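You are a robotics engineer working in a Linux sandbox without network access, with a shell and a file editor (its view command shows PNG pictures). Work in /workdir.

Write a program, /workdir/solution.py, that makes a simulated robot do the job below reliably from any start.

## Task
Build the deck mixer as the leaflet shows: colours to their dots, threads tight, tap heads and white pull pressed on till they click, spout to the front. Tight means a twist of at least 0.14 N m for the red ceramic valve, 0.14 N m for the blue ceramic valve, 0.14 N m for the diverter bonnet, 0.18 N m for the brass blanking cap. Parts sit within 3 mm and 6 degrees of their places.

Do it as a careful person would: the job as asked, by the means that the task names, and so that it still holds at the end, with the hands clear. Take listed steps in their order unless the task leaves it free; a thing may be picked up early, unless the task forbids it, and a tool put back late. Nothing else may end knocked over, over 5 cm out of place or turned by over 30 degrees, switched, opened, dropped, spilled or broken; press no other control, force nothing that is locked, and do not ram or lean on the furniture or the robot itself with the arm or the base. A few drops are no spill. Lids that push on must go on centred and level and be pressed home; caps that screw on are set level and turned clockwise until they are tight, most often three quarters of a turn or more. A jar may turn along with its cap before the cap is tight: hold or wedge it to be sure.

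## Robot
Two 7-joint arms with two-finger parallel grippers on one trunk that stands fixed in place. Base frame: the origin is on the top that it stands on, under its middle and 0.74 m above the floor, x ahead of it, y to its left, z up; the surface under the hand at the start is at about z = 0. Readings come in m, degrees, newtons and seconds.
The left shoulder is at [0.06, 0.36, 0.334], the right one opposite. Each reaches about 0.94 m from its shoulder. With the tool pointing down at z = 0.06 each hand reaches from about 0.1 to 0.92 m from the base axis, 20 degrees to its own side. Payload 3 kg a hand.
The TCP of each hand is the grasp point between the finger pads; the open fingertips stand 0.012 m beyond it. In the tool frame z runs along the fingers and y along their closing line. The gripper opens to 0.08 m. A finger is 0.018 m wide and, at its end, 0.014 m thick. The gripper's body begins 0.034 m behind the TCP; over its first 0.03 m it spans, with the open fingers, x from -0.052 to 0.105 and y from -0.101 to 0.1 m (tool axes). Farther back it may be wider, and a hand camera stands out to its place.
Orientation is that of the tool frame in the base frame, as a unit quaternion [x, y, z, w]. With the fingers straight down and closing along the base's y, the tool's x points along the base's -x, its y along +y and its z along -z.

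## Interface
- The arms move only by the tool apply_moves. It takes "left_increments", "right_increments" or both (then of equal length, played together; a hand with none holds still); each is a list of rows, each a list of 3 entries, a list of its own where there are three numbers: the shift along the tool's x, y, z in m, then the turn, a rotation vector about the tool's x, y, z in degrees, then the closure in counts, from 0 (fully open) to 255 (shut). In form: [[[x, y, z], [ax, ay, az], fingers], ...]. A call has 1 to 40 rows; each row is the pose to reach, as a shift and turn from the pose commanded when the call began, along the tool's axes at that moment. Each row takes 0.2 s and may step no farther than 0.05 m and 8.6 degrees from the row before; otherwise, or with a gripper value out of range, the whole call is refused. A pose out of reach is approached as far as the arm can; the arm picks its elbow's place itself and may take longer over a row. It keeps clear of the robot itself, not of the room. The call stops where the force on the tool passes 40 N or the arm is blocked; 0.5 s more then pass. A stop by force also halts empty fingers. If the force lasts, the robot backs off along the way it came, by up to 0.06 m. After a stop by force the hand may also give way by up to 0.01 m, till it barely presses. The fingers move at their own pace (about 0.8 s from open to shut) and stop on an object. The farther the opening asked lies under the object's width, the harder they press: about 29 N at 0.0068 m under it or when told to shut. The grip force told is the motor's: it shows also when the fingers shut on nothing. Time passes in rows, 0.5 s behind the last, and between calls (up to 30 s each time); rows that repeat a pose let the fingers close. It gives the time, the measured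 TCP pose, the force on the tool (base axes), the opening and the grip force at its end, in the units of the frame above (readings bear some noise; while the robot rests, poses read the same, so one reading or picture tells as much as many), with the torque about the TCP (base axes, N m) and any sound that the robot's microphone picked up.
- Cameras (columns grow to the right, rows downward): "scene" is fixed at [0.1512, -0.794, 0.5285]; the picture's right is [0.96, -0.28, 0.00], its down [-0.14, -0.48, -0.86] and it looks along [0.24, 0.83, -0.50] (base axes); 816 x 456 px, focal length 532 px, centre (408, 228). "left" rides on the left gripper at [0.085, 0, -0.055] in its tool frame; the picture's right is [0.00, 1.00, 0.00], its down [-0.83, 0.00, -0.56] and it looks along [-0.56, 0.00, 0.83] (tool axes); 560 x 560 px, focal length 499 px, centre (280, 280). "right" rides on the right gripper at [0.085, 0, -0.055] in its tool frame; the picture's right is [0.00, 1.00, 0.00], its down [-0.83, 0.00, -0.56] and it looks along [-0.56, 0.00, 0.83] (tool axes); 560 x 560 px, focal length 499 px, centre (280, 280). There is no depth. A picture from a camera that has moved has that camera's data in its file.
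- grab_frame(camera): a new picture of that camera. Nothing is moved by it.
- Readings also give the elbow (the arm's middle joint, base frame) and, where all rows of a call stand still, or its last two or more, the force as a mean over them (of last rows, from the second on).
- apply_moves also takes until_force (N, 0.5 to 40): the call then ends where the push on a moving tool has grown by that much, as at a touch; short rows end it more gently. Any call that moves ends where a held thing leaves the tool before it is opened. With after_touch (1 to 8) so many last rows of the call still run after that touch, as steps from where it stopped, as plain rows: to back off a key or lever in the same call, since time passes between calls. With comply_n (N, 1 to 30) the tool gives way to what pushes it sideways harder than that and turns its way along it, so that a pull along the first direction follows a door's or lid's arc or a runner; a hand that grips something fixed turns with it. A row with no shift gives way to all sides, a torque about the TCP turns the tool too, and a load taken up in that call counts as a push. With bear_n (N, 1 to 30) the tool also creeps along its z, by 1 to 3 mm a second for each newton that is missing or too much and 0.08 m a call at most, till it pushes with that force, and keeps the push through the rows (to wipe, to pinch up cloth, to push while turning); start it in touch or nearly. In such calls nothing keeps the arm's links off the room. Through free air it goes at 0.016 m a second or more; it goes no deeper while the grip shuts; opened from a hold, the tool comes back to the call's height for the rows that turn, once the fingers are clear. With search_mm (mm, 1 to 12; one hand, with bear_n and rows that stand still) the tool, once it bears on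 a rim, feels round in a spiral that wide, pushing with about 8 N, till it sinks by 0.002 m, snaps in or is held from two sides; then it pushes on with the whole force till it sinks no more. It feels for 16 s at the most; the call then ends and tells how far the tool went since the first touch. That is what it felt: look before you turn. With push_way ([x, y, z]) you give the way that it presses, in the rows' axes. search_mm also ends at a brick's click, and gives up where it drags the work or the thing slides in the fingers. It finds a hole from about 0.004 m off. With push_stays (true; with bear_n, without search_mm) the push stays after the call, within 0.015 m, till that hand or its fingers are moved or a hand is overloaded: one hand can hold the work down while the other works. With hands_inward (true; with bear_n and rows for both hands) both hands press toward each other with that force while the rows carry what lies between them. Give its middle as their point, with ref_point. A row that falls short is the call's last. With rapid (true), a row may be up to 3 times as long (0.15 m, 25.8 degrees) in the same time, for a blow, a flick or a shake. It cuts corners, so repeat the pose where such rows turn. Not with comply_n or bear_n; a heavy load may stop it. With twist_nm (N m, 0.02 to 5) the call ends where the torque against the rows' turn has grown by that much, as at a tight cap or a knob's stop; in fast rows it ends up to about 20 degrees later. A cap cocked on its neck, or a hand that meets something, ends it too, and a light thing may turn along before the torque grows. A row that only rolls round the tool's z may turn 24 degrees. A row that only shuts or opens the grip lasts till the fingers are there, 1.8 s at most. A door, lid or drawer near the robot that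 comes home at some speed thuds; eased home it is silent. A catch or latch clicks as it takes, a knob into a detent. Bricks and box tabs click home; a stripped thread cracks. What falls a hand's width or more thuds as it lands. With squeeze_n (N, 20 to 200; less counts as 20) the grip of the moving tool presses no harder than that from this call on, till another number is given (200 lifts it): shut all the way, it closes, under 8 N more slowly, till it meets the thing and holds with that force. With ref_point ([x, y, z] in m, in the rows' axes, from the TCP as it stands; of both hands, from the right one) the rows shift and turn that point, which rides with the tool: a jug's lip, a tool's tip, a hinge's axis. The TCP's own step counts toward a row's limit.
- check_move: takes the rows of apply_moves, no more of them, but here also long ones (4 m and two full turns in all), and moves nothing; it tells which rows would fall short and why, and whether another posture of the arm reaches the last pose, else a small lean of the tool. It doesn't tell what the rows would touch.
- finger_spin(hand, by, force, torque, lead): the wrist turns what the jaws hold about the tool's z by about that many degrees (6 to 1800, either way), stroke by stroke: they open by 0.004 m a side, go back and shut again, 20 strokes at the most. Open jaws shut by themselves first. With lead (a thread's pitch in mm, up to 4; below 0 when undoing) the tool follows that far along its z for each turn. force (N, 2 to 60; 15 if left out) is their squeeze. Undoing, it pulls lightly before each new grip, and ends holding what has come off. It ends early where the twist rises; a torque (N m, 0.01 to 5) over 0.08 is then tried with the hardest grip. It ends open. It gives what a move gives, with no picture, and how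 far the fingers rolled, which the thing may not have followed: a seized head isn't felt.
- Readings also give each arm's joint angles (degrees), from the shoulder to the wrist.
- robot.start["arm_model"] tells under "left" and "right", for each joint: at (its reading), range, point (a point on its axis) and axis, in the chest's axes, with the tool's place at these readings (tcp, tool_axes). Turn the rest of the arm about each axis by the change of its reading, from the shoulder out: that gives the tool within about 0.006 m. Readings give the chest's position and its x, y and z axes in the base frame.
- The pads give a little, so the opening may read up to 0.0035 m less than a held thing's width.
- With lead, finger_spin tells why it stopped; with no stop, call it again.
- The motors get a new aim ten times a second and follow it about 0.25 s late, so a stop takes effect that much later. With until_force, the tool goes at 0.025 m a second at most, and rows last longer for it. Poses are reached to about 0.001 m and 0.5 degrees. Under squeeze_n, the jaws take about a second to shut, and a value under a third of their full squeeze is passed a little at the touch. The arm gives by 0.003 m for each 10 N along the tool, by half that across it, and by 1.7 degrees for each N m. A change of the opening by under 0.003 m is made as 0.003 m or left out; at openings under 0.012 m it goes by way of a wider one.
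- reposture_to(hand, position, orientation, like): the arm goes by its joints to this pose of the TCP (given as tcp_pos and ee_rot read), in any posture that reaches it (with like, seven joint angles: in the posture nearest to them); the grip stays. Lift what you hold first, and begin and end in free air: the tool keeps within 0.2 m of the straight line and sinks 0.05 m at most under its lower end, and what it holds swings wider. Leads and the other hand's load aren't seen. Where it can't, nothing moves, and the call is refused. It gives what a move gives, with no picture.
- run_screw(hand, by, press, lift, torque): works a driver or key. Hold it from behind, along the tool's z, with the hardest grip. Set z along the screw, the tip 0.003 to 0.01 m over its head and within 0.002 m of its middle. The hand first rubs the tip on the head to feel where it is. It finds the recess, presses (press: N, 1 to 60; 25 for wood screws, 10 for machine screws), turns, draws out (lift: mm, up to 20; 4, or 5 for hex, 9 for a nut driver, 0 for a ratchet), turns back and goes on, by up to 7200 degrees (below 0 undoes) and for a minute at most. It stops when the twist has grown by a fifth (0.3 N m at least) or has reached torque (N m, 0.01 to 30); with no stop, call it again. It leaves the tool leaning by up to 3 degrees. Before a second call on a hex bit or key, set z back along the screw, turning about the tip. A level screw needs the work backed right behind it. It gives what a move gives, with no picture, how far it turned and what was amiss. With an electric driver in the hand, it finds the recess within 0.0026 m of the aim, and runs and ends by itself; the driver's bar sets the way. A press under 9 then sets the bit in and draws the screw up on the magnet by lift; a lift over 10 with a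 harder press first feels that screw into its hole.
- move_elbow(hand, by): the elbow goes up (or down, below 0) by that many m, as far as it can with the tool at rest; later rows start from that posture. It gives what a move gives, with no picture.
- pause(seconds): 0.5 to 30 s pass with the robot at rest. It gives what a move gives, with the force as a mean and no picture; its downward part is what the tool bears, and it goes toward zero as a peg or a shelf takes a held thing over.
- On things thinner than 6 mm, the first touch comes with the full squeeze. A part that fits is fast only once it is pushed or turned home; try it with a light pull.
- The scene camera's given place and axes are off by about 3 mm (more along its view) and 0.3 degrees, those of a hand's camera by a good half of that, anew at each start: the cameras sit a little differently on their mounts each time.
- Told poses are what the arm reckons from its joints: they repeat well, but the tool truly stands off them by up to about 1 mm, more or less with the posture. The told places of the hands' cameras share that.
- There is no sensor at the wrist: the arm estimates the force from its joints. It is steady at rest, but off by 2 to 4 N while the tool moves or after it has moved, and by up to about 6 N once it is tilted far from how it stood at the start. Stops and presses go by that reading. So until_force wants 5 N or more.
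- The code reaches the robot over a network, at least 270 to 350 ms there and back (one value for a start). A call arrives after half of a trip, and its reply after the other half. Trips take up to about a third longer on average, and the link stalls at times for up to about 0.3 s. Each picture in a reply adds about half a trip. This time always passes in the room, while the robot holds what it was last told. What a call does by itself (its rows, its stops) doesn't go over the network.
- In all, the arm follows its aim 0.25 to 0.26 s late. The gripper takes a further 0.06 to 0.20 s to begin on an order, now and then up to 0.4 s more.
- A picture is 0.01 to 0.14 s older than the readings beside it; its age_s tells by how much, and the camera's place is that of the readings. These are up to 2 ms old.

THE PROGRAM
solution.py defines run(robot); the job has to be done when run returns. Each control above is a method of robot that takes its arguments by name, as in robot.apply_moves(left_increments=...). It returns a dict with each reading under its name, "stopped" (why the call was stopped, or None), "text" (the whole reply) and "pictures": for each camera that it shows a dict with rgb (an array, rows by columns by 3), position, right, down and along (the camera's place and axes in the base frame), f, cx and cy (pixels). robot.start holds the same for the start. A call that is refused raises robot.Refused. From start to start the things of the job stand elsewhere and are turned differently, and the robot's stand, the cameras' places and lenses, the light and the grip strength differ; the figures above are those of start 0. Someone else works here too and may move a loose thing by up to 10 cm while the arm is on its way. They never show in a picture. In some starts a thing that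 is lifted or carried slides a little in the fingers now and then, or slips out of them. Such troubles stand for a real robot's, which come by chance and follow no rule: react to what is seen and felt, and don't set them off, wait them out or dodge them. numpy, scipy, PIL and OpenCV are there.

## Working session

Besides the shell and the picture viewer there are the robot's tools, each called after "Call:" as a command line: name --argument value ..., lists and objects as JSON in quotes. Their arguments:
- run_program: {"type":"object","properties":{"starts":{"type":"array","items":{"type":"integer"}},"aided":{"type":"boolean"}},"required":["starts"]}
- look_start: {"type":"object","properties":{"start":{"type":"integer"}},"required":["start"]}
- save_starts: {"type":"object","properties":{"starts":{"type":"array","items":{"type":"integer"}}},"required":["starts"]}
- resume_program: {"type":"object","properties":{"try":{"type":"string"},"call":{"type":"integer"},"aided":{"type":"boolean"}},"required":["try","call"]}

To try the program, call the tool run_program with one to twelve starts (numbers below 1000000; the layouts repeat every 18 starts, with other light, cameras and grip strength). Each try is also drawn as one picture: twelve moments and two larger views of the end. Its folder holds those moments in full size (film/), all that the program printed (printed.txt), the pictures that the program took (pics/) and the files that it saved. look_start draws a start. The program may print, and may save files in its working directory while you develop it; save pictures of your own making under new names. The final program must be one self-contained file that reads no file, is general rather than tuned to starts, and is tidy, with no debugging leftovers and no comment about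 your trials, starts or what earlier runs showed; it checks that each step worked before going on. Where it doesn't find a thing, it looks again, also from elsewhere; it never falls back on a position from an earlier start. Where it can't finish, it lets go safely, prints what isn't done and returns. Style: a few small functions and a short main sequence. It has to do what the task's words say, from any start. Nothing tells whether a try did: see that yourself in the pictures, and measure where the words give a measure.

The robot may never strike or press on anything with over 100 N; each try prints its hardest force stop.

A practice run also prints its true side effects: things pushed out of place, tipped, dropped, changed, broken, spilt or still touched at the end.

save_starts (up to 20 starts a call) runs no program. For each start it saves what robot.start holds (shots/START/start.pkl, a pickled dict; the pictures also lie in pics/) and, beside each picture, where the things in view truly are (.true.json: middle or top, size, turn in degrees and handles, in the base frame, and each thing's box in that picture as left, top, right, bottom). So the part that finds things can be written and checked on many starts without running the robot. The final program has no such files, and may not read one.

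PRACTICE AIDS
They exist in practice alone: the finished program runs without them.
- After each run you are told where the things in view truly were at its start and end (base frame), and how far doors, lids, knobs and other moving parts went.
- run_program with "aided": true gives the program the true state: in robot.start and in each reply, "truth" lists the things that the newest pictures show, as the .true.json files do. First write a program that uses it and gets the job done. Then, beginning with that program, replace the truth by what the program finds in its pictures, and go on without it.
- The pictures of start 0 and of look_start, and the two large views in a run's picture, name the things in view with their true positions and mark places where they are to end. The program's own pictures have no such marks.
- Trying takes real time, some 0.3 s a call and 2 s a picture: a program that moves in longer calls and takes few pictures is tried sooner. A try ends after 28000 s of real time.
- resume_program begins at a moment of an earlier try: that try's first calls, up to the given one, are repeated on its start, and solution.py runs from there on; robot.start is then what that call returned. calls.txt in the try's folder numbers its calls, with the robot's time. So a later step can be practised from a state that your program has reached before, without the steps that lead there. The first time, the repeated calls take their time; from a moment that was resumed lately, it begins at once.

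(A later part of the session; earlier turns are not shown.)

View /tmp/a.png

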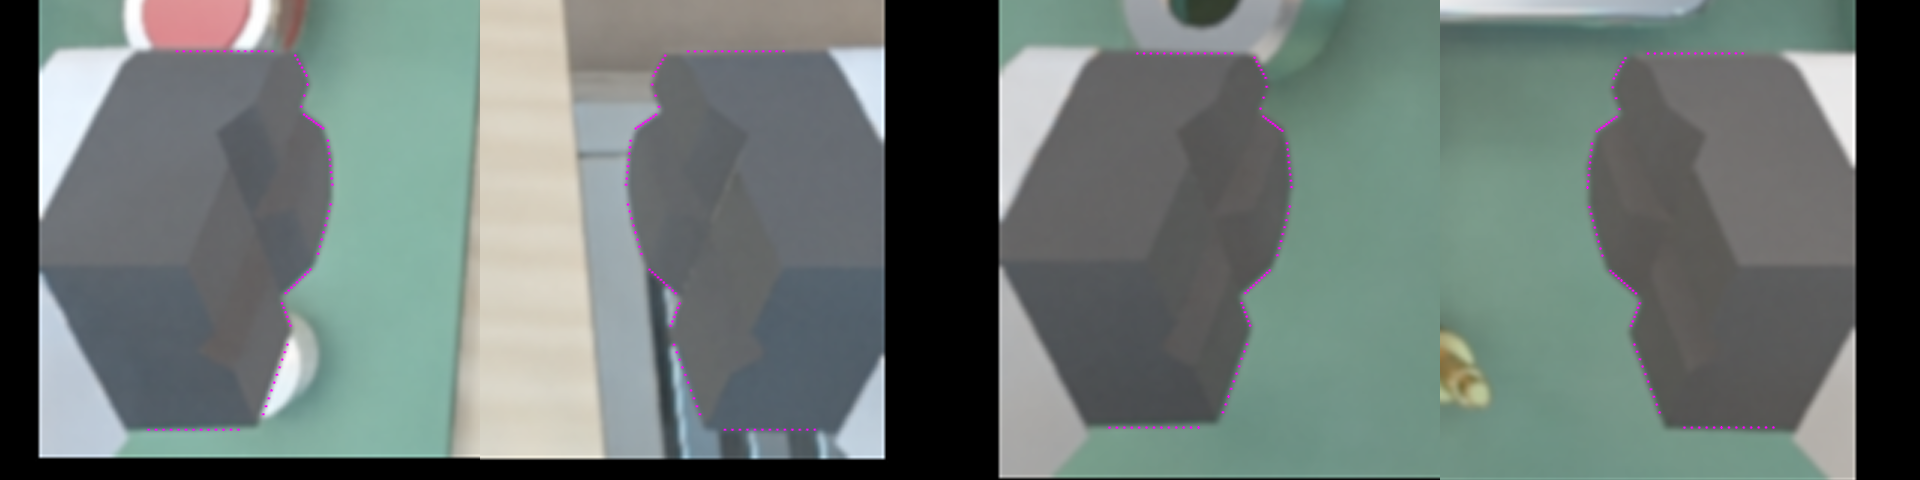

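```bash
cd /workdir; ls -la . src dev | head -100; wc -l src/*.py dev/e16.py dev/truth.py dev/teyes.py
```

```text
.:
total 84
drwxr-xr-x  8 agent agent  4096 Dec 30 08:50 .
drwxr-xr-x 22 root  root   4096 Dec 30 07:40 ..
drwxr-xr-x  2 agent agent  4096 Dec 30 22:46 dev
drwxr-xr-x  2 agent agent  4096 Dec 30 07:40 pics
drwxr-xr-x 44 agent agent  4096 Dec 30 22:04 runs
drwxr-xr-x 20 agent agent  4096 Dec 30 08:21 shots
-rw-r--r--  1 agent agent 50090 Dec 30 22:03 solution.py
drwxr-xr-x  2 agent agent  4096 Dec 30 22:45 src
drwxr-xr-x  3 agent agent  4096 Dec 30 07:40 start0

dev:
total 352
drwxr-xr-x 2 agent agent 4096 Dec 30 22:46 .
drwxr-xr-x 8 agent agent 4096 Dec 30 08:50 ..
-rw-r--r-- 1 agent agent 1353 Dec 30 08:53 aid.py
-rw-r--r-- 1 agent agent  168 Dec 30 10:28 build.sh
-rw-r--r-- 1 agent agent  621 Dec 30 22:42 data.py
-rw-r--r-- 1 agent agent  254 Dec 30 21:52 dry.sh
-rw-r--r-- 1 agent agent  723 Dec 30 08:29 e1.py
-rw-r--r-- 1 agent agent  826 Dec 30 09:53 e10.py
-rw-r--r-- 1 agent agent 1609 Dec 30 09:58 e11.py
-rw-r--r-- 1 agent agent 1501 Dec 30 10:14 e12.py
-rw-r--r-- 1 agent agent 3975 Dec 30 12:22 e13.py
-rw-r--r-- 1 agent agent 4204 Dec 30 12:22 e14.py
-rw-r--r-- 1 agent agent 1498 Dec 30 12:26 e15.py
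-rw-r--r-- 1 agent agent 5322 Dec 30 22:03 e16.py
-rw-r--r-- 1 agent agent 1226 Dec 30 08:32 e2.py
-rw-r--r-- 1 agent agent 2203 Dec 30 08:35 e3.py
-rw-r--r-- 1 agent agent 2830 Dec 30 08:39 e4.py
-rw-r--r-- 1 agent agent 2496 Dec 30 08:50 e5.py
-rw-r--r-- 1 agent agent 6589 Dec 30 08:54 e6.py
-rw-r--r-- 1 agent agent 1142 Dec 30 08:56 e7.py
-rw-r--r-- 1 agent agent  943 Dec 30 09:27 e8.py
-rw-r--r-- 1 agent agent  361 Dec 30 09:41 e9.py
-rw-r--r-- 1 agent agent 4364 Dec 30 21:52 fake.py
-rw-r--r-- 1 agent agent 7294 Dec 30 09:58 job0.py
-rw-r--r-- 1 agent agent 2222 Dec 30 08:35 kin0.py
-rw-r--r-- 1 agent agent 2039 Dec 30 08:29 lib0.py
-rw-r--r-- 1 agent agent  776 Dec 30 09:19 lst.py
-rw-r--r-- 1 agent agent  718 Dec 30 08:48 m1.py
-rw-r--r-- 1 agent agent 2167 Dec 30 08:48 m2.py
-rw-r--r-- 1 agent agent  739 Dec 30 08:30 mont.py
-rw-r--r-- 1 agent agent  828 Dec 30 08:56 o1.py
-rw-r--r-- 1 agent agent 1232 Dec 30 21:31 o10.py
-rw-r--r-- 1 agent agent  862 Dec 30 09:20 o2.py
-rw-r--r-- 1 agent agent 1417 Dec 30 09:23 o3.py
-rw-r--r-- 1 agent agent  995 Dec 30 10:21 o4.py
-rw-r--r-- 1 agent agent 2390 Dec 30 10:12 o5.py
-rw-r--r-- 1 agent agent 1248 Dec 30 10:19 o6.py
-rw-r--r-- 1 agent agent  969 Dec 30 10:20 o7.py
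-rw-r--r-- 1 agent agent 1289 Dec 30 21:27 o8.py
-rw-r--r-- 1 agent agent 1105 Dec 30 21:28 o9.py
-rw-r--r-- 1 agent agent 6655 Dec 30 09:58 t0.pkl
-rw-r--r-- 1 agent agent 6378 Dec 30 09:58 t1.pkl
-rw-r--r-- 1 agent agent 6723 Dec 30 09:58 t10.pkl
-rw-r--r-- 1 agent agent 6654 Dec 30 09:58 t11.pkl
-rw-r--r-- 1 agent agent 6618 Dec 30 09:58 t12.pkl
-rw-r--r-- 1 agent agent 6376 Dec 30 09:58 t13.pkl
-rw-r--r-- 1 agent agent 6695 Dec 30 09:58 t14.pkl
-rw-r--r-- 1 agent agent 6708 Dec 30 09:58 t15.pkl
-rw-r--r-- 1 agent agent 5959 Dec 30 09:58 t16.pkl
-rw-r--r-- 1 agent agent 6661 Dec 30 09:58 t17.pkl
-rw-r--r-- 1 agent agent 5901 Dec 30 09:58 t2.pkl
-rw-r--r-- 1 agent agent 6693 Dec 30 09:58 t3.pkl
-rw-r--r-- 1 agent agent 6247 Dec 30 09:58 t4.pkl
-rw-r--r-- 1 agent agent 6239 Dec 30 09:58 t5.pkl
-rw-r--r-- 1 agent agent 6866 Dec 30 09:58 t6.pkl
-rw-r--r-- 1 agent agent 6665 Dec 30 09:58 t7.pkl
-rw-r--r-- 1 agent agent 6671 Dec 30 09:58 t8.pkl
-rw-r--r-- 1 agent agent 5976 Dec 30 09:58 t9.pkl
-rw-r--r-- 1 agent agent 5474 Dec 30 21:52 teyes.py
-rw-r--r-- 1 agent agent 2070 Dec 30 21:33 truth.py
-rw-r--r-- 1 agent agent 1797 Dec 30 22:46 v0.py
-rw-r--r-- 1 agent agent 3357 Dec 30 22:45 v1.py
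-rw-r--r-- 1 agent agent  632 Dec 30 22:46 v2.py
-rw-r--r-- 1 agent agent 2027 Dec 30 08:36 vis.py

src:
total 64
drwxr-xr-x 2 agent agent  4096 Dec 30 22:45 .
drwxr-xr-x 8 agent agent  4096 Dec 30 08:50 ..
-rw-r--r-- 1 agent agent  1511 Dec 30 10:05 a_geom.py
-rw-r--r-- 1 agent agent 10017 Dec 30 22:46 b_parts.py
-rw-r--r-- 1 agent agent 16048 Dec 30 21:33 c_arm.py
-rw-r--r-- 1 agent agent  6321 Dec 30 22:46 d_view.py
-rw-r--r-- 1 agent agent  6105 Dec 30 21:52 f_plan.py
-rw-r--r-- 1 agent agent  7237 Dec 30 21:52 g_work.py
   53 src/a_geom.py
  178 src/b_parts.py
  310 src/c_arm.py
  107 src/d_view.py
  112 src/f_plan.py
  154 src/g_work.py
   89 dev/e16.py
   43 dev/truth.py
   79 dev/teyes.py
 1125 total
```

```bash
cd /workdir; cat src/a_geom.py src/b_parts.py
```

```text
from collections import namedtuple

import cv2
import numpy as np
from scipy.ndimage import map_coordinates
from scipy.sparse.csgraph import dijkstra
from scipy.spatial import cKDTree
from scipy.spatial.transform import Rotation

MM = 0.001
UP = np.array([0.0, 0.0, 1.0])


class Trouble(Exception):
    """A step did not work out; the caller may look again and retry."""


# ------------------------------------------------------------------ geometry

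def unit(v):
    return v / (np.linalg.norm(v, axis=-1, keepdims=True) + 1e-12)


def turn(axis, degrees):
    return Rotation.from_rotvec(unit(np.array(axis, float)) * degrees, degrees=True).as_matrix()


def angle(a, b):
    return np.degrees(np.arccos(np.clip(unit(a) @ unit(b), -1, 1)))


def heading(v):
    return np.degrees(np.arctan2(v[1], v[0]))


def tool(yaw, pitch=0.0):
    """Tool axes with the fingers down; the camera looks toward yaw, and pitch swings the fingers that way."""
    return turn(UP, yaw) @ turn([0, 1, 0], -pitch) @ np.diag([-1.0, 1.0, -1.0])


def frame(axis):
    """A rotation whose z is the given axis."""
    x = unit(np.cross([0.0, 1.0, 0.0] if abs(axis[1]) < 0.9 else [1.0, 0.0, 0.0], axis))
    return np.c_[x, np.cross(axis, x), axis]


def lattice(*ranges):
    return np.stack(np.meshgrid(*ranges, indexing='ij'), -1).reshape(-1, len(ranges))


def ring(radius, height, count):
    a = np.linspace(0, 2 * np.pi, count, endpoint=False)
    return np.c_[radius * np.cos(a), radius * np.sin(a), np.full(count, height)]


# ------------------------------------------------------------------ the parts

GRAIN = 0.00015


class Kind:
    """A sort of part, round about its z. Its outline runs in mm from the foot outward, up and inward again.

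    Each corner is (radius, height, the material that leads up to it). A '~' marks a face whose edges are vague.
    """

    def __init__(self, name, outline, grip=0, side_grip=0, count=1):
        self.name, self.count = name, count
        self.grip, self.side_grip = grip * MM, side_grip * MM  # TCP heights for taking it standing, and lying
        self.corners = np.array([corner[:2] for corner in outline], float) * MM
        self.faces = [(a, b, corner[2]) for a, b, corner in zip(self.corners, self.corners[1:], outline[1:])]
        self.radius, self.height = self.corners.max(0)
        self.section = np.zeros((600, 200), np.uint8)  # the solid, by height and radius, in steps of GRAIN
        cv2.fillPoly(self.section, [np.int32(np.round(self.corners / GRAIN)) + [0, 1]], 1)
        self.section = cv2.erode(self.section, np.ones((5, 5)))
        self.points = np.concatenate([ring(r, z, int(r / 0.0007) + 1) for a, b, _ in self.faces
                                      for r, z in np.linspace(a, b, int(np.linalg.norm(b - a) / 0.005) + 2)])
        self.width = 2 * max(a[0] for a, b, _ in self.faces if b[1] > max(a[1], self.grip - 0.008))
        self.skin, self.normals, self.materials = self.cover()

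    def cover(self, count=400):
        """Points spread evenly over the surface, with their normals and materials."""
        areas = [np.pi * (a[0] + b[0]) * np.linalg.norm(b - a) for a, b, _ in self.faces]
        self.patch = sum(areas) / count
        skin, normals, materials = [], [], []
        for (a, b, material), n in zip(self.faces, np.int32(np.array(areas) / self.patch + 0.5)):
            share, round_it = (np.arange(n) + 0.5) / n, 2.4 * np.arange(n)
            r, out = np.sqrt(a[0] ** 2 + share * (b[0] ** 2 - a[0] ** 2)), np.c_[np.cos(round_it), np.sin(round_it)]
            skin.append(np.c_[r[:, None] * out, a[1] + share * (b[1] - a[1])])
            normals.append(unit(np.c_[(b[1] - a[1]) * out, np.full(n, a[0] - b[0])]))
            materials += [material.strip('~')] * n
        return np.concatenate(skin), np.concatenate(normals), np.array(materials)

    def edges(self, eye):
        """Points on the rims and on the sides' outlines as seen from the eye, and the edges' directions there."""
        points, tangents = [], []
        for (a, b, material), following in zip(self.faces, self.faces[1:] + self.faces[:1]):
            if b[0] > 0 and '~' not in material + following[2]:
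                points.append(ring(*b, int(b[0] / 0.00022)))
                tangents.append(unit(np.cross(UP, points[-1])))
            if a[0] == b[0] < np.hypot(*eye[:2]) and b[1] > a[1] and '~' not in material:
                for side in (-1, 1):
                    bearing = np.arctan2(eye[1], eye[0]) + side * np.arccos(a[0] / np.hypot(*eye[:2]))
                    step = 0.0014 / max(np.sin(np.radians(angle(eye, UP))), 0.1)
                    points.append(np.array([(a[0] * np.cos(bearing), a[0] * np.sin(bearing), z)
                                            for z in np.arange(a[1] + step / 2, b[1], step)]).reshape(-1, 3))
                    tangents.append(UP + 0 * points[-1])
        return np.concatenate(points), np.concatenate(tangents)

    def hides(self, points, eye):
        """Which of the points this solid hides from the eye."""
        toward, middle = unit(eye - points), UP * self.height / 2
        size = np.hypot(self.radius, self.height / 2)
        reach = np.maximum(((middle - points) * toward).sum(1)[:, None] + np.linspace(-size, size, 48), 0.0008)
        way = points[:, None] + reach[..., None] * toward[:, None]
        return self.section[np.clip(way[..., 2] / GRAIN + 1.5, 0, 599).astype(int),
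                            np.clip(np.hypot(way[..., 0], way[..., 1]) / GRAIN + 0.5, 0, 199).astype(int)].any(1)


def valve(colour):
    return Kind(f'{colour} ceramic valve', [
        (0, 0), (11, 0, 'brass'), (11, 6, 'brass'), (14.5, 6, 'brass'), (14.5, 20, 'brass~'), (9, 20, 'brass'),
        (9, 32, colour), (4, 32, colour), (4, 45, 'brass'), (0, 45, 'brass')], 35, 21)


def tap_head(colour):
    return Kind(f'{colour} tap head', [
        (0, 12), (4, 12, 'black'), (4, 0, 'black'), (20, 0, 'chrome'), (20, 9, 'mirror~'), (20, 15, colour), (20, 23, 'mirror~'),
        (18, 25, 'chrome'), (15, 25, 'chrome'), (15, 26, colour), (0, 26, colour)], 22, 16)


SEAL = Kind('black seat seal', [(5, 0), (11, 0, 'black'), (11, 10, 'black'), (5, 10, 'black'), (5, 0, 'black')], 17, 8, 2)
RED_VALVE, BLUE_VALVE, RED_HEAD, BLUE_HEAD = valve('red'), valve('blue'), tap_head('red'), tap_head('blue')
PISTON = Kind('diverter piston', [
    (0, 0), (8, 0, 'brass'), (8, 3.5, 'brass'), (8, 6.5, 'black'), (8, 12, 'brass'), (4.25, 12, 'brass'),
    (4.25, 35, 'brass'), (2.75, 35, 'brass'), (2.75, 43, 'brass'), (0, 43, 'brass')], 34, 28)
CHECK = Kind('green check valve', [
    (0, 0), (7.2, 0, 'green'), (7.2, 10.5, 'green'), (7.2, 13.5, 'black'), (7.2, 24, 'green'), (0, 24, 'green')], 28, 17)
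BONNET = Kind('diverter bonnet', [(14, 0), (18, 0, 'chrome'), (18, 16, 'mirror'), (4.5, 16, 'chrome'), (4.5, 12, 'mirror'), (14, 12, 'mirror'), (14, 0, 'mirror')], 17, 12)
CAP = Kind('brass blanking cap', [(0, 18), (13.5, 18, 'brass'), (13.5, 0, 'brass'), (17, 0, 'brass'), (17, 21, 'brass'), (0, 21, 'brass')], 20, 14)
SHROUD = Kind('chrome shroud', [(20, 0), (23, 0, 'chrome'), (23, 33, 'mirror'), (19, 37, 'chrome'), (10, 37, 'chrome'), (10, 33, 'mirror'), (20, 33, 'mirror'), (20, 0, 'mirror')], 33, 22, 2)
PULL = Kind('white diverter pull', [(0, 8), (3, 8, 'white'), (3, 0, 'white'), (11, 0, 'white'), (11, 14, 'white'), (7.5, 18, 'white'), (0, 18, 'white')], 15.5, 12)
SPOUT = Kind('swivel spout', [(0, 0), (11, 0, 'brass'), (11, 24, 'brass'), (17, 24, 'chrome'), (17, 29, 'chrome'), (10.5, 30, 'chrome'),
                              (10.5, 72, 'mirror'), (0, 72, 'mirror')], 91, 0)
# The spout's tube goes on from its riser in an arch toward its -x.
ARCH = np.array([(-35 + 35 * np.cos(a), 0, 72 + 35 * np.sin(a)) for a in np.linspace(0, np.pi / 2, 10)]
                + [(x, 0, 107) for x in range(-42, -84, -7)]
                + [(-83 - 15 * np.sin(a), 0, 92 + 15 * np.cos(a)) for a in np.linspace(0, np.pi / 2, 5)]
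                + [(-98, 0, z) for z in (86, 80, 74)]) * MM
TUBE_RADIUS = 0.0105
SPOUT.points = np.concatenate([SPOUT.points] + [ARCH + TUBE_RADIUS * d for d in unit(lattice(*[(-1, 0, 1)] * 3))])
KINDS = [SEAL, RED_VALVE, BLUE_VALVE, PISTON, CHECK, BONNET, CAP, SHROUD, RED_HEAD, BLUE_HEAD, PULL, SPOUT]

# The mixer body, in mm about its central boss, with x to the rear and y toward the red dot.
DECK = 36
HOT, COLD, MIDDLE, DIVERTER, OUTLET = (0, 100), (0, -100), (0, 0), (42, 36), (42, -36)
BOSSES = [(HOT, 19, 52), (COLD, 19, 52), (MIDDLE, 18, 61), (DIVERTER, 14, 54), (OUTLET, 13, 54)]
MAT_HALF, MAT_TOP = np.array([0.14, 0.35]), 0.006


class Part:
    """One part, and where it is: its foot and its axes."""

    def __init__(self, kind, foot, axes):
        self.kind, self.foot, self.axes = kind, np.array(foot, float), axes

    @property
    def axis(self):
        return self.axes[:, 2]

    @property
    def tilt(self):
        return angle(self.axis, UP)

    @property
    def middle(self):
        return self.foot + self.axis * self.kind.height / 2

    @property
    def points(self):
        return self.foot + self.kind.points @ self.axes.T

    def edges(self, eye):
        points, tangents = self.kind.edges((eye - self.foot) @ self.axes)
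        return self.foot + points @ self.axes.T, tangents @ self.axes.T

    def hides(self, points, eye):
        return self.kind.hides((points - self.foot) @ self.axes, (eye - self.foot) @ self.axes)

    def seen_from(self, p, R):
        return Part(self.kind, R.T @ (self.foot - p), R.T @ self.axes)

    def carried_by(self, p, R):
        return Part(self.kind, p + R @ self.foot, R @ self.axes)


class Bench:
    """What is known of the things on the bench, and a cloud of points that the arms keep away from."""

    def __init__(self):
        self.loose, self.fitted = [], []  # fitted parts are kept in the body's frame
        self.body = self.mat = self.leaflet = self.holder = None  # each a place and axes
        self.update()

    def on_body(self, site, height=0.0):
        return self.body[0] + self.body[1] @ np.r_[site, height] * MM

    def mat_depth(self, points):
        """How far inside the mat's edge the points lie."""
        return (MAT_HALF - np.abs((points - self.mat[0]) @ self.mat[1])[..., :2]).min(-1)

    def ground(self, points):
        return MAT_TOP * (self.mat_depth(points) > 0)

    def update(self, without=None):
        clouds = [lattice(np.arange(-0.13, 0.08, 0.02), [-0.04, 0, 0.04], np.arange(0, 0.11, 0.02))]  # the clamp
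        clouds += [part.points for part in self.loose if part is not without]
        if self.leaflet:
            rise, across = lattice(np.linspace(0, 1, 25), np.linspace(-0.21, 0.21, 35)).T
            clouds.append(self.leaflet[0] + np.c_[0.134 * rise, across, 0.265 * rise] @ self.leaflet[1].T)
        else:
            clouds.append(lattice(np.arange(0.46, 0.7, 0.03), np.arange(-0.5, 0.5, 0.03), [0.1, 0.265]))
        if self.body:
            deck = lattice(np.arange(-32, 69, 5), np.arange(-135, 136, 5), [20, DECK])
            own = [deck[(deck[:, 0] < 34) | (np.abs(deck[:, 1]) <= 60)] * MM] + [part.points for part in self.fitted]
            own += [ring(r * MM, z * MM, 28) + np.r_[site, 0] * MM for site, r, top in BOSSES for z in (top - 7, top)]
            clouds.append(self.body[0] + np.concatenate(own) @ self.body[1].T)
        if self.holder is not None:
            clouds += [self.holder + ring(0.018, z, 24) for z in (0.01, 0.024)]
        self.points = np.concatenate(clouds)
        self.tree = cKDTree(self.points)
```

```bash
cd /workdir; cat src/c_arm.py src/d_view.py
```

```text
# ------------------------------------------------------------------ the arms

CAMERA_PLACE = np.array([0.085, 0.0, -0.055])
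CAMERA_ALONG = np.array([-0.562, 0.0, 0.827])
FINGERTIP = 0.0115
# Boxes in the tool frame: centre and half size in mm, and their turn about the tool's y.
HAND_BOXES = [((0, 0, -52), (22, 103, 18), 0), ((0, 0, -90), (31, 105, 22), 0), ((0, 0, -135), (45, 98, 23), 0),
              ((-38, 0, -63), (16, 22, 19), 0), ((92, 0, -66), (14, 16, 14), -34), ((55, 0, -82), (30, 8, 8), -20)]
EASY_POSTURE = np.array([15.0, 10.0, 0.0, 130.0, 0.0, 45.0, 0.0])
OVERHEAD = np.array([0.0, -25.0, 0.0, 140.0, 0.0, 65.0])
PARKED = np.array([0.0, -30.0, 0.0, 65.0, 0.0, 60.0, 0.0])
UNFLIPPED = [-360, -360, -360, -360, -132, -6, -360], [360, 360, 360, 360, 132, 360, 360]  # the wrist never folds over
REACH_LIMIT = np.array([0.68, 0.86])  # the arms keep over the bench: farthest x, and farthest y to either side
ROOMY = 0.03  # with less clearance than this the links are moved along straight, checked lines only
JOINT_WEIGHT = np.array([1.0, 1.0, 0.8, 0.8, 0.5, 0.5, 0.3])


def hand_boxes(opening, load=()):
    side = opening / 2 / MM
    fingers = [((0, s * (side + y), z), half, 0) for s in (-1, 1)
               for y, z, half in ((7, 2.3, (9, 7, 9.2)), (14, -11, (10, 6, 4.5)), (18, -25, (10.5, 9, 9.5)))]
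    boxes = HAND_BOXES + fingers + list(load)
    return [(np.array(c) * MM, np.array(h) * MM, turn([0, 1, 0], a)) for c, h, a in boxes]


def hand_clearance(p, R, boxes, points):
    """Least distance, up to 0.03 m, between the points and the hand at each of the poses p, R."""
    p, R = np.reshape(p, (-1, 3)), np.reshape(R, (-1, 3, 3))
    gap = np.full(len(p), 0.03)
    for i in range(len(p)):
        local = (points - p[i]) @ R[i]
        local = local[(np.abs(local[:, :2]).max(1) < 0.16) & (np.abs(local[:, 2]) < 0.19)]
        for centre, half, axes in boxes if len(local) else ():
            out = np.abs((local - centre) @ axes) - half
            out = out[(out[:, 0] < 0.03) & (out[:, 1] < 0.03) & (out[:, 2] < 0.03)]
            if len(out):
                gap[i] = min(gap[i], (np.linalg.norm(np.maximum(out, 0), axis=1) + np.minimum(out.max(1), 0)).min())
    return gap


def hand_floor(p, R, boxes):
    """The lowest corner of every box of the hand, as (poses, boxes, 3)."""
    p, R = np.reshape(p, (-1, 1, 3)), np.reshape(R, (-1, 3, 3))
    corners = []
    for centre, half, axes in boxes:
        A = R @ axes
        corners.append(R @ centre - np.einsum('nij,nj->ni', A, half * np.where(A[:, 2] < 0, -1, 1)))
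    return p + np.stack(corners, 1)


class Chain:
    """Kinematics of one arm, and spheres that cover it."""

    def __init__(self, model, chest):
        self.at = np.array(model['at'])
        self.low, self.high = np.clip(np.array(model['range']).T, *UNFLIPPED)
        self.point, self.axis = np.array(model['point']) + chest, unit(np.array(model['axis']))
        self.tcp, self.axes = np.array(model['tcp']) + chest, np.array(model['tool_axes']).T
        self.cross = np.array([np.cross(np.eye(3), a) for a in self.axis])
        shoulder, upper, elbow, wrist = self.point[[0, 2, 3, 4]]
        fore = self.axis[4] * np.sign(self.axis[4] @ (wrist - elbow))
        side = self.axis[5] * self.axis[0, 2]
        balls = [(0, shoulder + k * self.axis[1], 0.064) for k in (-0.065, 0, 0.065)]
        balls += [(0, shoulder - k * UP, r) for k, r in ((0.08, 0.066), (0.15, 0.064), (0.22, 0.075), (0.3, 0.1))]
        balls += [(1, shoulder + k * (upper - shoulder), 0.062) for k in (0.3, 0.55, 0.8)]
        balls += [(2, elbow + k * self.axis[3], 0.062) for k in (-0.05, 0.05)]
        balls += [(3, wrist - k * fore, 0.061) for k in (0.31, 0.23)]
        balls += [(4, wrist - k * fore + s * side, r) for k, s, r in
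                  ((0.17, 0.05, 0.052), (0.11, 0.08, 0.038), (0.06, 0.085, 0.042), (0, 0.07, 0.06), (0, 0, 0.058))]
        balls += [(6, self.tcp - k * self.axes[:, 2], 0.05) for k in (0.235, 0.18)]
        self.links = len(balls)
        balls += [(6, self.tcp + self.axes @ (0, y, z), 0.042) for y in (-0.07, 0, 0.07) for z in (-0.065, -0.12)]
        balls += [(6, self.tcp + self.axes @ c, r) for c, r in
                  (((0.092, 0, -0.066), 0.025), ((-0.04, 0, -0.062), 0.028), ((0, 0.03, -0.01), 0.03),
                   ((0, -0.03, -0.01), 0.03))]
        self.link, self.centre, self.radius = (np.array(column) for column in zip(*balls))

    def frames(self, q):
        q = np.radians(np.atleast_2d(q) - self.at)[:, :, None, None]
        R, t, Rs, ts = np.eye(3)[None], 0.0, [], []
        for i, K in enumerate(self.cross):
            Q = np.eye(3) + np.sin(q[:, i]) * K + (1 - np.cos(q[:, i])) * (K @ K)
            t = t + (R @ (self.point[i] - Q @ self.point[i])[..., None])[..., 0]
            R = R @ Q
            Rs.append(R)
            ts.append(t)
        return np.stack(Rs, 1), np.stack(ts, 1)

    def pose(self, q):
        R, t = self.frames(q)
        return R[:, 6] @ self.tcp + t[:, 6], R[:, 6] @ self.axes

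    def spheres(self, q):
        R, t = self.frames(q)
        return np.einsum('nkij,kj->nki', R[:, self.link], self.centre) + t[:, self.link]

    def solve(self, p, goal, q, rounds=30, margin=5):
        """Joint angles for a pose from each of the seeds q, and which of them reach it."""
        q = np.array(np.atleast_2d(q), float)
        for _ in range(rounds):
            R, t = self.frames(q)
            tcp = R[:, 6] @ self.tcp + t[:, 6]
            twist = Rotation.from_matrix(goal @ np.swapaxes(R[:, 6] @ self.axes, 1, 2)).as_rotvec()
            error = np.c_[p - tcp, 0.3 * twist]
            if np.abs(error).max() < 1e-4:
                break
            axes = np.einsum('nkij,kj->nki', R, self.axis)
            J = np.concatenate([np.cross(axes, tcp[:, None] - np.einsum('nkij,kj->nki', R, self.point) - t),
                                0.3 * axes], 2)
            for _ in range(2):
                step = np.degrees(J @ np.linalg.solve(np.swapaxes(J, 1, 2) @ J + 2e-4 * np.eye(6), error[..., None]))
                step = step[..., 0]
                J = J * ~(((q <= self.low + margin) & (step < 0)) | ((q >= self.high - margin) & (step > 0)))[..., None]
            step *= np.minimum(1, 30 / (np.abs(step).max(1, keepdims=True) + 1e-9))
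            q = np.clip(q + step, self.low + margin, self.high - margin)
        return q, np.linalg.norm(error, axis=1) < 0.001

    def strain(self, q):
        """How awkward the postures are: near the joints' ends, or far from an easy posture."""
        room = np.minimum(q - self.low, self.high - q)
        return (np.maximum(0, 22 - room) ** 2).sum(-1) / 6 + np.abs(q - EASY_POSTURE) @ [0, 0.1, 0.3, 0, 0.3, 0, 0.05]


class Arm:
    """One arm: its readings, planned travel by the joints, and straight moves of the tool."""

    def __init__(self, robot, hand, readings, room):
        self.robot, self.hand, self.readings, self.room = robot, hand, readings, room
        self.chain = Chain(readings['arm_model'][hand], np.array(readings['chest position']))
        self.random = np.random.default_rng(0)
        self.other, self.grip, self.load, self.way_out, self.seeds = None, 0, (), [], []

    def read(self, name):
        return np.array(self.readings[self.hand + '_' + name], float)

    @property
    def p(self):
        return self.read('tcp_pos')

    @property
    def R(self):
        return Rotation.from_quat(self.read('ee_rot')).as_matrix()

    @property
    def q(self):
        return self.read('joint angles')

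    @property
    def opening(self):
        return float(self.read('width'))

    def call(self, control, **arguments):
        try:
            reply = getattr(self.robot, control)(**arguments)
        except self.robot.Refused as refusal:
            raise Trouble(f'{control} was refused: {refusal}')
        self.readings.update(reply)
        return reply

    def rows(self, rows, **options):
        """Plays rows of (shift, turn) in the tool's axes, and returns the first reply that tells of a stop."""
        for first in range(0, len(rows), 40):
            done = rows[first - 1] if first else (np.zeros(3), np.zeros(3))
            back = Rotation.from_rotvec(done[1], degrees=True).inv()
            part = [[back.apply(np.array(shift) - done[0]).tolist(),
                     (back * Rotation.from_rotvec(spin, degrees=True)).as_rotvec(degrees=True).tolist(), self.grip]
                    for shift, spin in rows[first:first + 40]]
            reply = self.call('apply_moves', **{self.hand + '_increments': part}, **options)
            if reply['stopped']:
                break
        return reply

    def line(self, p, R=None, speed=0.15, spin=35.0):
        shift = self.R.T @ (p - self.p)
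        twist = np.zeros(3) if R is None else Rotation.from_matrix(self.R.T @ R).as_rotvec(degrees=True)
        n = int(np.ceil(max(np.linalg.norm(shift) / speed, np.linalg.norm(twist) / spin, 0.2) * 5 - 1e-6))
        return [(shift * k / n, twist * k / n) for k in range(1, n + 1)]

    def move(self, p, R=None, speed=0.15, spin=35.0, settle=0, **options):
        rows = self.line(p, R, speed, spin)
        return self.rows(rows + rows[-1:] * settle, **options)

    def stay(self, count, **options):
        return self.rows([(np.zeros(3), np.zeros(3))] * count, **options)

    def set_opening(self, opening):
        self.grip = int(round(255 * np.clip(1 - opening / 0.08, 0, 1)))

    def shut(self, squeeze):
        self.grip = 255
        self.stay(3, squeeze_n=squeeze)

    def reaches(self, poses):
        rows = [[shift.tolist(), twist.tolist(), self.grip] for shift, twist in (self.line(*pose)[-1] for pose in poses)]
        return 'fall short' not in self.robot.check_move(**{self.hand + '_increments': rows})['text']

    def link_clearance(self, q, other):
        """Least gap of the links to the room and the table, and of the whole arm to itself and the other arm."""
        chain, n = self.chain, self.chain.links
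        balls = chain.spheres(q)
        moving, near, far = (chain.link >= 2) & (np.arange(len(chain.link)) < n), chain.link <= 1, chain.link >= 4
        gaps = [self.room.tree.query(balls[:, moving], distance_upper_bound=0.15)[0] - chain.radius[moving],
                balls[:, moving, 2] - chain.radius[moving] - 0.01]
        for ours, centres, radii in ((far, balls[:, near], chain.radius[near]),
                                     (slice(n, None), balls[:, chain.link == 3], chain.radius[chain.link == 3]),
                                     (chain.link >= 1, self.other.chain.spheres(other), chain.radius)):
            apart = np.linalg.norm(balls[:, ours, None] - centres[:, None], axis=-1)
            gaps.append((apart - chain.radius[ours, None] - radii - 0.01).reshape(len(balls), -1))
        return np.concatenate(gaps, 1).min(1)

    def postures(self, poses, count=24):
        """Clear postures that run through the poses in turn, as (cost, angles at the last pose), best first."""
        chain = self.chain
        q = EASY_POSTURE + self.random.uniform(-1, 1, (count, 7)) * [90, 60, 110, 35, 150, 50, 130]
        q[:2 + len(self.seeds)] = [self.q, EASY_POSTURE] + self.seeds
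        cost, least = np.zeros(count), np.full(count, 1.0)
        for i, (p, R) in enumerate(poses):
            last, (q, good) = q, chain.solve(p, R, q)
            least = np.minimum(least, self.link_clearance(q, PARKED))
            if i == 0 and good.any():
                self.seeds = [q[good][least[good].argmax()]] + self.seeds[:5]
            good &= (least > 0) & ((i == 0) | (np.abs(q - last)[:, :6].max(1) < 40))
            q, cost, least = q[good], (cost + chain.strain(q) / len(poses))[good], least[good]
            if not good.any():
                return []
        cost += np.abs(q - self.q) @ JOINT_WEIGHT / 16 + np.interp(least, [0, 0.012, ROOMY, 0.05], [400, 150, 25, 0])
        return sorted(zip(cost, q), key=lambda pair: pair[0])

    def path_to(self, goal, barred):
        """A short chain of postures to the goal, joined by clear straight joint moves that avoid the barred ones; or None."""
        chain, boxes, other = self.chain, hand_boxes(self.opening, self.load), self.other.q

        def clearance(q):
            p, R = chain.pose(q)
            lowest = hand_floor(p, R, boxes)[..., 2].min(1)
            tall = self.room.points[self.room.points[:, 2] > lowest.min() - 0.03]
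            inside = REACH_LIMIT - np.abs(chain.spheres(q)[..., :2]) - chain.radius[:, None]
            return np.min([self.link_clearance(q, other) - 0.005, lowest - 0.006, inside.min((1, 2)),
                           hand_clearance(p, R, boxes, tall)], 0)

        def clear(a, b):
            q = np.linspace(a, b, int(np.abs(b - a).max() / 2.5) + 2)
            away = np.abs(q[:, None] - ends).max(2)
            if any(((np.abs(q - bad).max(1) < 8) & (away.min(1) > 8)).any() for bad in barred):
                return False
            return (clearance(q) >= np.minimum((allowed + away * 0.0004).min(1), 0.02)).all()

        def route_through(nodes):
            nodes = np.r_[ends, nodes[clearance(nodes) > 0.0199]]
            cost, known = np.linalg.norm((nodes[:, None] - nodes) * JOINT_WEIGHT, axis=2) + 15, set()
            for _ in range(500):
                before, route = dijkstra(cost, indices=1, return_predecessors=True)[1], [0]
                while route[-1] > 1 or len(route) == 1:
                    route.append(before[route[-1]])
                if route[-1] != 1:
                    break
                for i, j in zip(route, route[1:]):
                    if (i, j) not in known and not clear(nodes[i], nodes[j]):
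                        cost[i, j] = cost[j, i] = 0
                        break
                    known.add((i, j))
                else:
                    return nodes[route]

        ends = np.array([self.q, goal])
        allowed = np.minimum(clearance(ends), 0.02) - 0.002
        p, R = chain.pose(ends)
        lifted = np.concatenate([chain.solve(p + UP * rise, R, ends)[0] for rise in (0.04, 0.08, 0.14, 0.2)])
        turned = np.c_[np.tile(OVERHEAD, (6, 1)), np.repeat(ends[:, 6], 3)]
        turned[:, 0] = np.tile([ends[0, 0], ends[:, 0].mean(), ends[1, 0]], 2)
        spread = self.random.normal(size=(200, 7)) * self.random.uniform(0.2, 1.3, (200, 1)) * [25, 20, 25, 18, 25, 22, 25]
        between = ends[0] + self.random.uniform(0, 1, (200, 1)) * (ends[1] - ends[0]) + spread - [0, 10, 0, 5, 0, 0, 0]
        for nodes in (np.r_[lifted, turned], np.r_[lifted, turned, np.clip(between, chain.low + 6, chain.high - 6)]):
            path = route_through(nodes)
            if path is not None:
                return path

    def travel(self, goal):
        """Goes by the joints to the goal posture, in hops short enough to keep to the planned way."""
        barred = []
        while self.way_out:
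            self.move(*self.way_out.pop(0), speed=0.1)
        for _ in range(8):
            if np.abs(goal - self.q).max() < 3:
                return
            path = self.path_to(goal, barred)
            if path is None:
                continue
            longest = 55 / (1 + len(barred) / 4)
            for q in [q for a, b in zip(path, path[1:])
                      for q in np.linspace(a, b, int(np.abs(b - a)[:6].max() / longest) + 2)[1:]]:
                p, R = self.chain.pose(q)
                try:
                    reply = self.call('reposture_to', hand=self.hand, position=p[0].tolist(), like=q.tolist(),
                                      orientation=Rotation.from_matrix(R[0]).as_quat().tolist())
                except Trouble:
                    barred += [q, (q + self.q) / 2]
                    break
                if reply['stopped']:
                    raise Trouble(reply['stopped'])
            else:
                return
        raise Trouble('no clear way for the arm')

    def go(self, goal):
        """Parks the other arm and travels."""
        self.other.travel(PARKED)
        self.travel(goal)


# ------------------------------------------------------------------ pictures

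CAUTION = 0.012  # how dearly an edge fit pays for straying from what was expected


class View:
    """A picture of a hand's camera. Its colours are kept as logarithms, so that light and cast merely shift them."""

    def __init__(self, picture, arm):
        self.p, self.R, self.opening = arm.p, arm.R, arm.opening
        self.eye = np.array(picture['position']) + arm.R @ arm.camera_shift
        self.axes = unit(np.array([picture['right'], picture['down'], picture['along']]))
        self.f, self.centre = picture['f'], np.array([picture['cx'], picture['cy']]) - 0.5
        self.rgb = cv2.GaussianBlur(picture['rgb'].astype(np.float32), (0, 0), 0.8)
        self.size = np.array(self.rgb.shape[1::-1])
        self.tone = np.log(self.rgb + 30)

    def project(self, points):
        local = (points - self.eye) @ self.axes.T
        return self.centre + self.f * local[..., :2] / np.maximum(local[..., 2:], 0.01)

    def at(self, image, pixels):
        """The image's values at pixels given as (rows, columns, 2)."""
        return cv2.remap(image, np.float32(pixels), None, cv2.INTER_LINEAR, borderMode=cv2.BORDER_REPLICATE)

    def sees(self, points, things=()):
        """Which points are in the picture, and hidden neither by the things nor by the fingers."""
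        pixels = self.project(points)
        seen = ((pixels > 3) & (pixels < self.size - 4)).all(1)
        start, toward = (points - self.p) @ self.R, (self.eye - points) @ self.R
        for centre, half, axes in hand_boxes(self.opening)[len(HAND_BOXES):]:
            low, high = np.sort([(centre + side * (half + 0.0008) - start) / toward for side in (-1, 1)], 0)
            seen &= (low.max(1) > high.min(1)) | (high.min(1) < 0)
        for thing in things:
            seen[seen] = ~thing.hides(points[seen], self.eye)
        return seen


def snap(view, points, tangents, pivot, axes, spread, reach):
    """Moves an edge model onto the picture's edges.

    The model may shift along the axes and turn about them through the pivot, by about spread (mm and degrees);
    no point goes farther than reach (mm). Returns the shift, the rotation and the share of the edges that were met.
    """
    pixels = view.project(points)
    along = unit(view.project(points + 1e-4 * tangents) - pixels)
    across = along[:, ::-1] * [1, -1]
    motions = [np.tile(a * MM, (len(points), 1)) for a in axes.T] + [np.cross(a, points - pivot) * np.radians(1) for a in axes.T]
    rates = np.array([((view.project(points + 0.01 * m) - pixels) * across).sum(1) * 100 for m in motions])
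    rates, span = rates * np.array(spread)[:, None], int(reach * MM * view.f / np.linalg.norm(pivot - view.eye)) + 6
    strips = pixels[:, None] + np.arange(-span, span + 0.1, 0.5)[:, None] * across[:, None]
    tones = sum(view.at(view.tone, strips + k * along[:, None]) for k in (-1.5, 0, 1.5)) / 3
    contrast = np.linalg.norm(tones[:, 3:] - tones[:, :-3], axis=2)
    peaks = (contrast >= cv2.dilate(contrast, np.ones((1, 5)))) * contrast ** 2 / (contrast ** 2 + 0.05 ** 2)
    trials = np.random.default_rng(0).normal(size=(80, 6)) * np.linspace(0, 1.6, 80)[:, None]
    rows, pairs = np.tile(np.float32(np.arange(len(points))), (80, 1)), (rates[:, None] * rates).reshape(36, -1)
    for width in np.geomspace(max(span / 7, 1.2), 0.9, 5):
        gaps = (np.arange(peaks.shape[1])[:, None] - np.arange(peaks.shape[1])) / 2
        kernel = np.exp(-0.5 * (gaps / width) ** 2)
        table = np.float32(np.dstack([peaks @ kernel, peaks @ (kernel * gaps)]))
        for _ in range(4):
            columns = np.float32(2 * (trials @ rates + span) - 1.5)
            met, pull = cv2.remap(table, columns, rows, cv2.INTER_LINEAR).transpose(2, 0, 1) / len(points)
            stiffness = 2 * CAUTION * width ** 2 / (1 + trials ** 2)
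            normal = (met @ pairs.T).reshape(-1, 6, 6) + stiffness[:, None] * np.eye(6)
            trials += 1.3 * np.linalg.solve(normal, (pull @ rates.T - stiffness * trials)[..., None])[..., 0]
    best = np.argmax(met.sum(1) - CAUTION * np.log1p(trials ** 2).sum(1))
    shift, spin = (trials[best] * spread).reshape(2, 3) @ axes.T
    return shift * MM, Rotation.from_rotvec(spin, degrees=True).as_matrix(), met[best].sum()


# The outline of a finger pad's face as the hand's camera sees it: the tool's x and z in mm.
PAD = np.array([(6.7, 11.2), (2.9, 11.9), (2.4, 9.7), (-2.8, 12.1), (-7.5, 10.3), (-8.5, 5.5), (-4.8, 0.8), (-8.4, 0.7),
                (-8.2, -5.8)])


def along_lines(corners, step):
    """Points along a chain of straight lines, short of its corners, and the lines' directions."""
    shares = [np.linspace(0.12, 0.88, int(np.linalg.norm(b - a) / step) + 1)[:, None] for a, b in zip(corners, corners[1:])]
    return (np.concatenate([a + k * (b - a) for a, b, k in zip(corners, corners[1:], shares)]),
            np.concatenate([unit(b - a) + 0 * k for a, b, k in zip(corners, corners[1:], shares)]))


def camera_error(view):
    """How far the camera sits from where it is thought to, in the tool's axes; the open fingers show it."""
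    face = np.insert(PAD, 1, 0, axis=1)
    points, tangents = along_lines(np.r_[[face[0] + [0, 9, 0]], face, [face[-1] + [0, 8, 0]]] * MM, 0.0007)
    points, tangents = (np.r_[v, v * [1, -1, 1]] @ view.R.T for v in (points + [0, view.opening / 2, 0], tangents))
    shift = np.zeros(3)
    for spread in (2.5, 1.5, 0.5):
        shift += snap(view, view.p + points + shift, tangents, view.p, view.R, [spread] * 3 + [0] * 3, 2.5 * spread)[0]
    return -shift @ view.R


def fit_edges(view, parts, axes, spread, others=()):
    """Moves the parts, as one, onto their edges in the picture. Returns them and the share of edges that were met."""
    for scale in (1, 0.6):
        points, tangents = (np.concatenate(v) for v in zip(*(part.edges(view.eye) for part in parts)))
        seen = view.sees(points, list(parts) + list(others))
        if seen.sum() < 25:
            return parts, 0.0
        pivot = points[seen].mean(0)
        shift, spin, met = snap(view, points[seen], tangents[seen], pivot, axes, np.array(spread) * scale, 2.5 * scale * max(spread[:3]) + 1)
        parts = [part.carried_by(pivot + shift - spin @ pivot, spin) for part in parts]
    return parts, met
```

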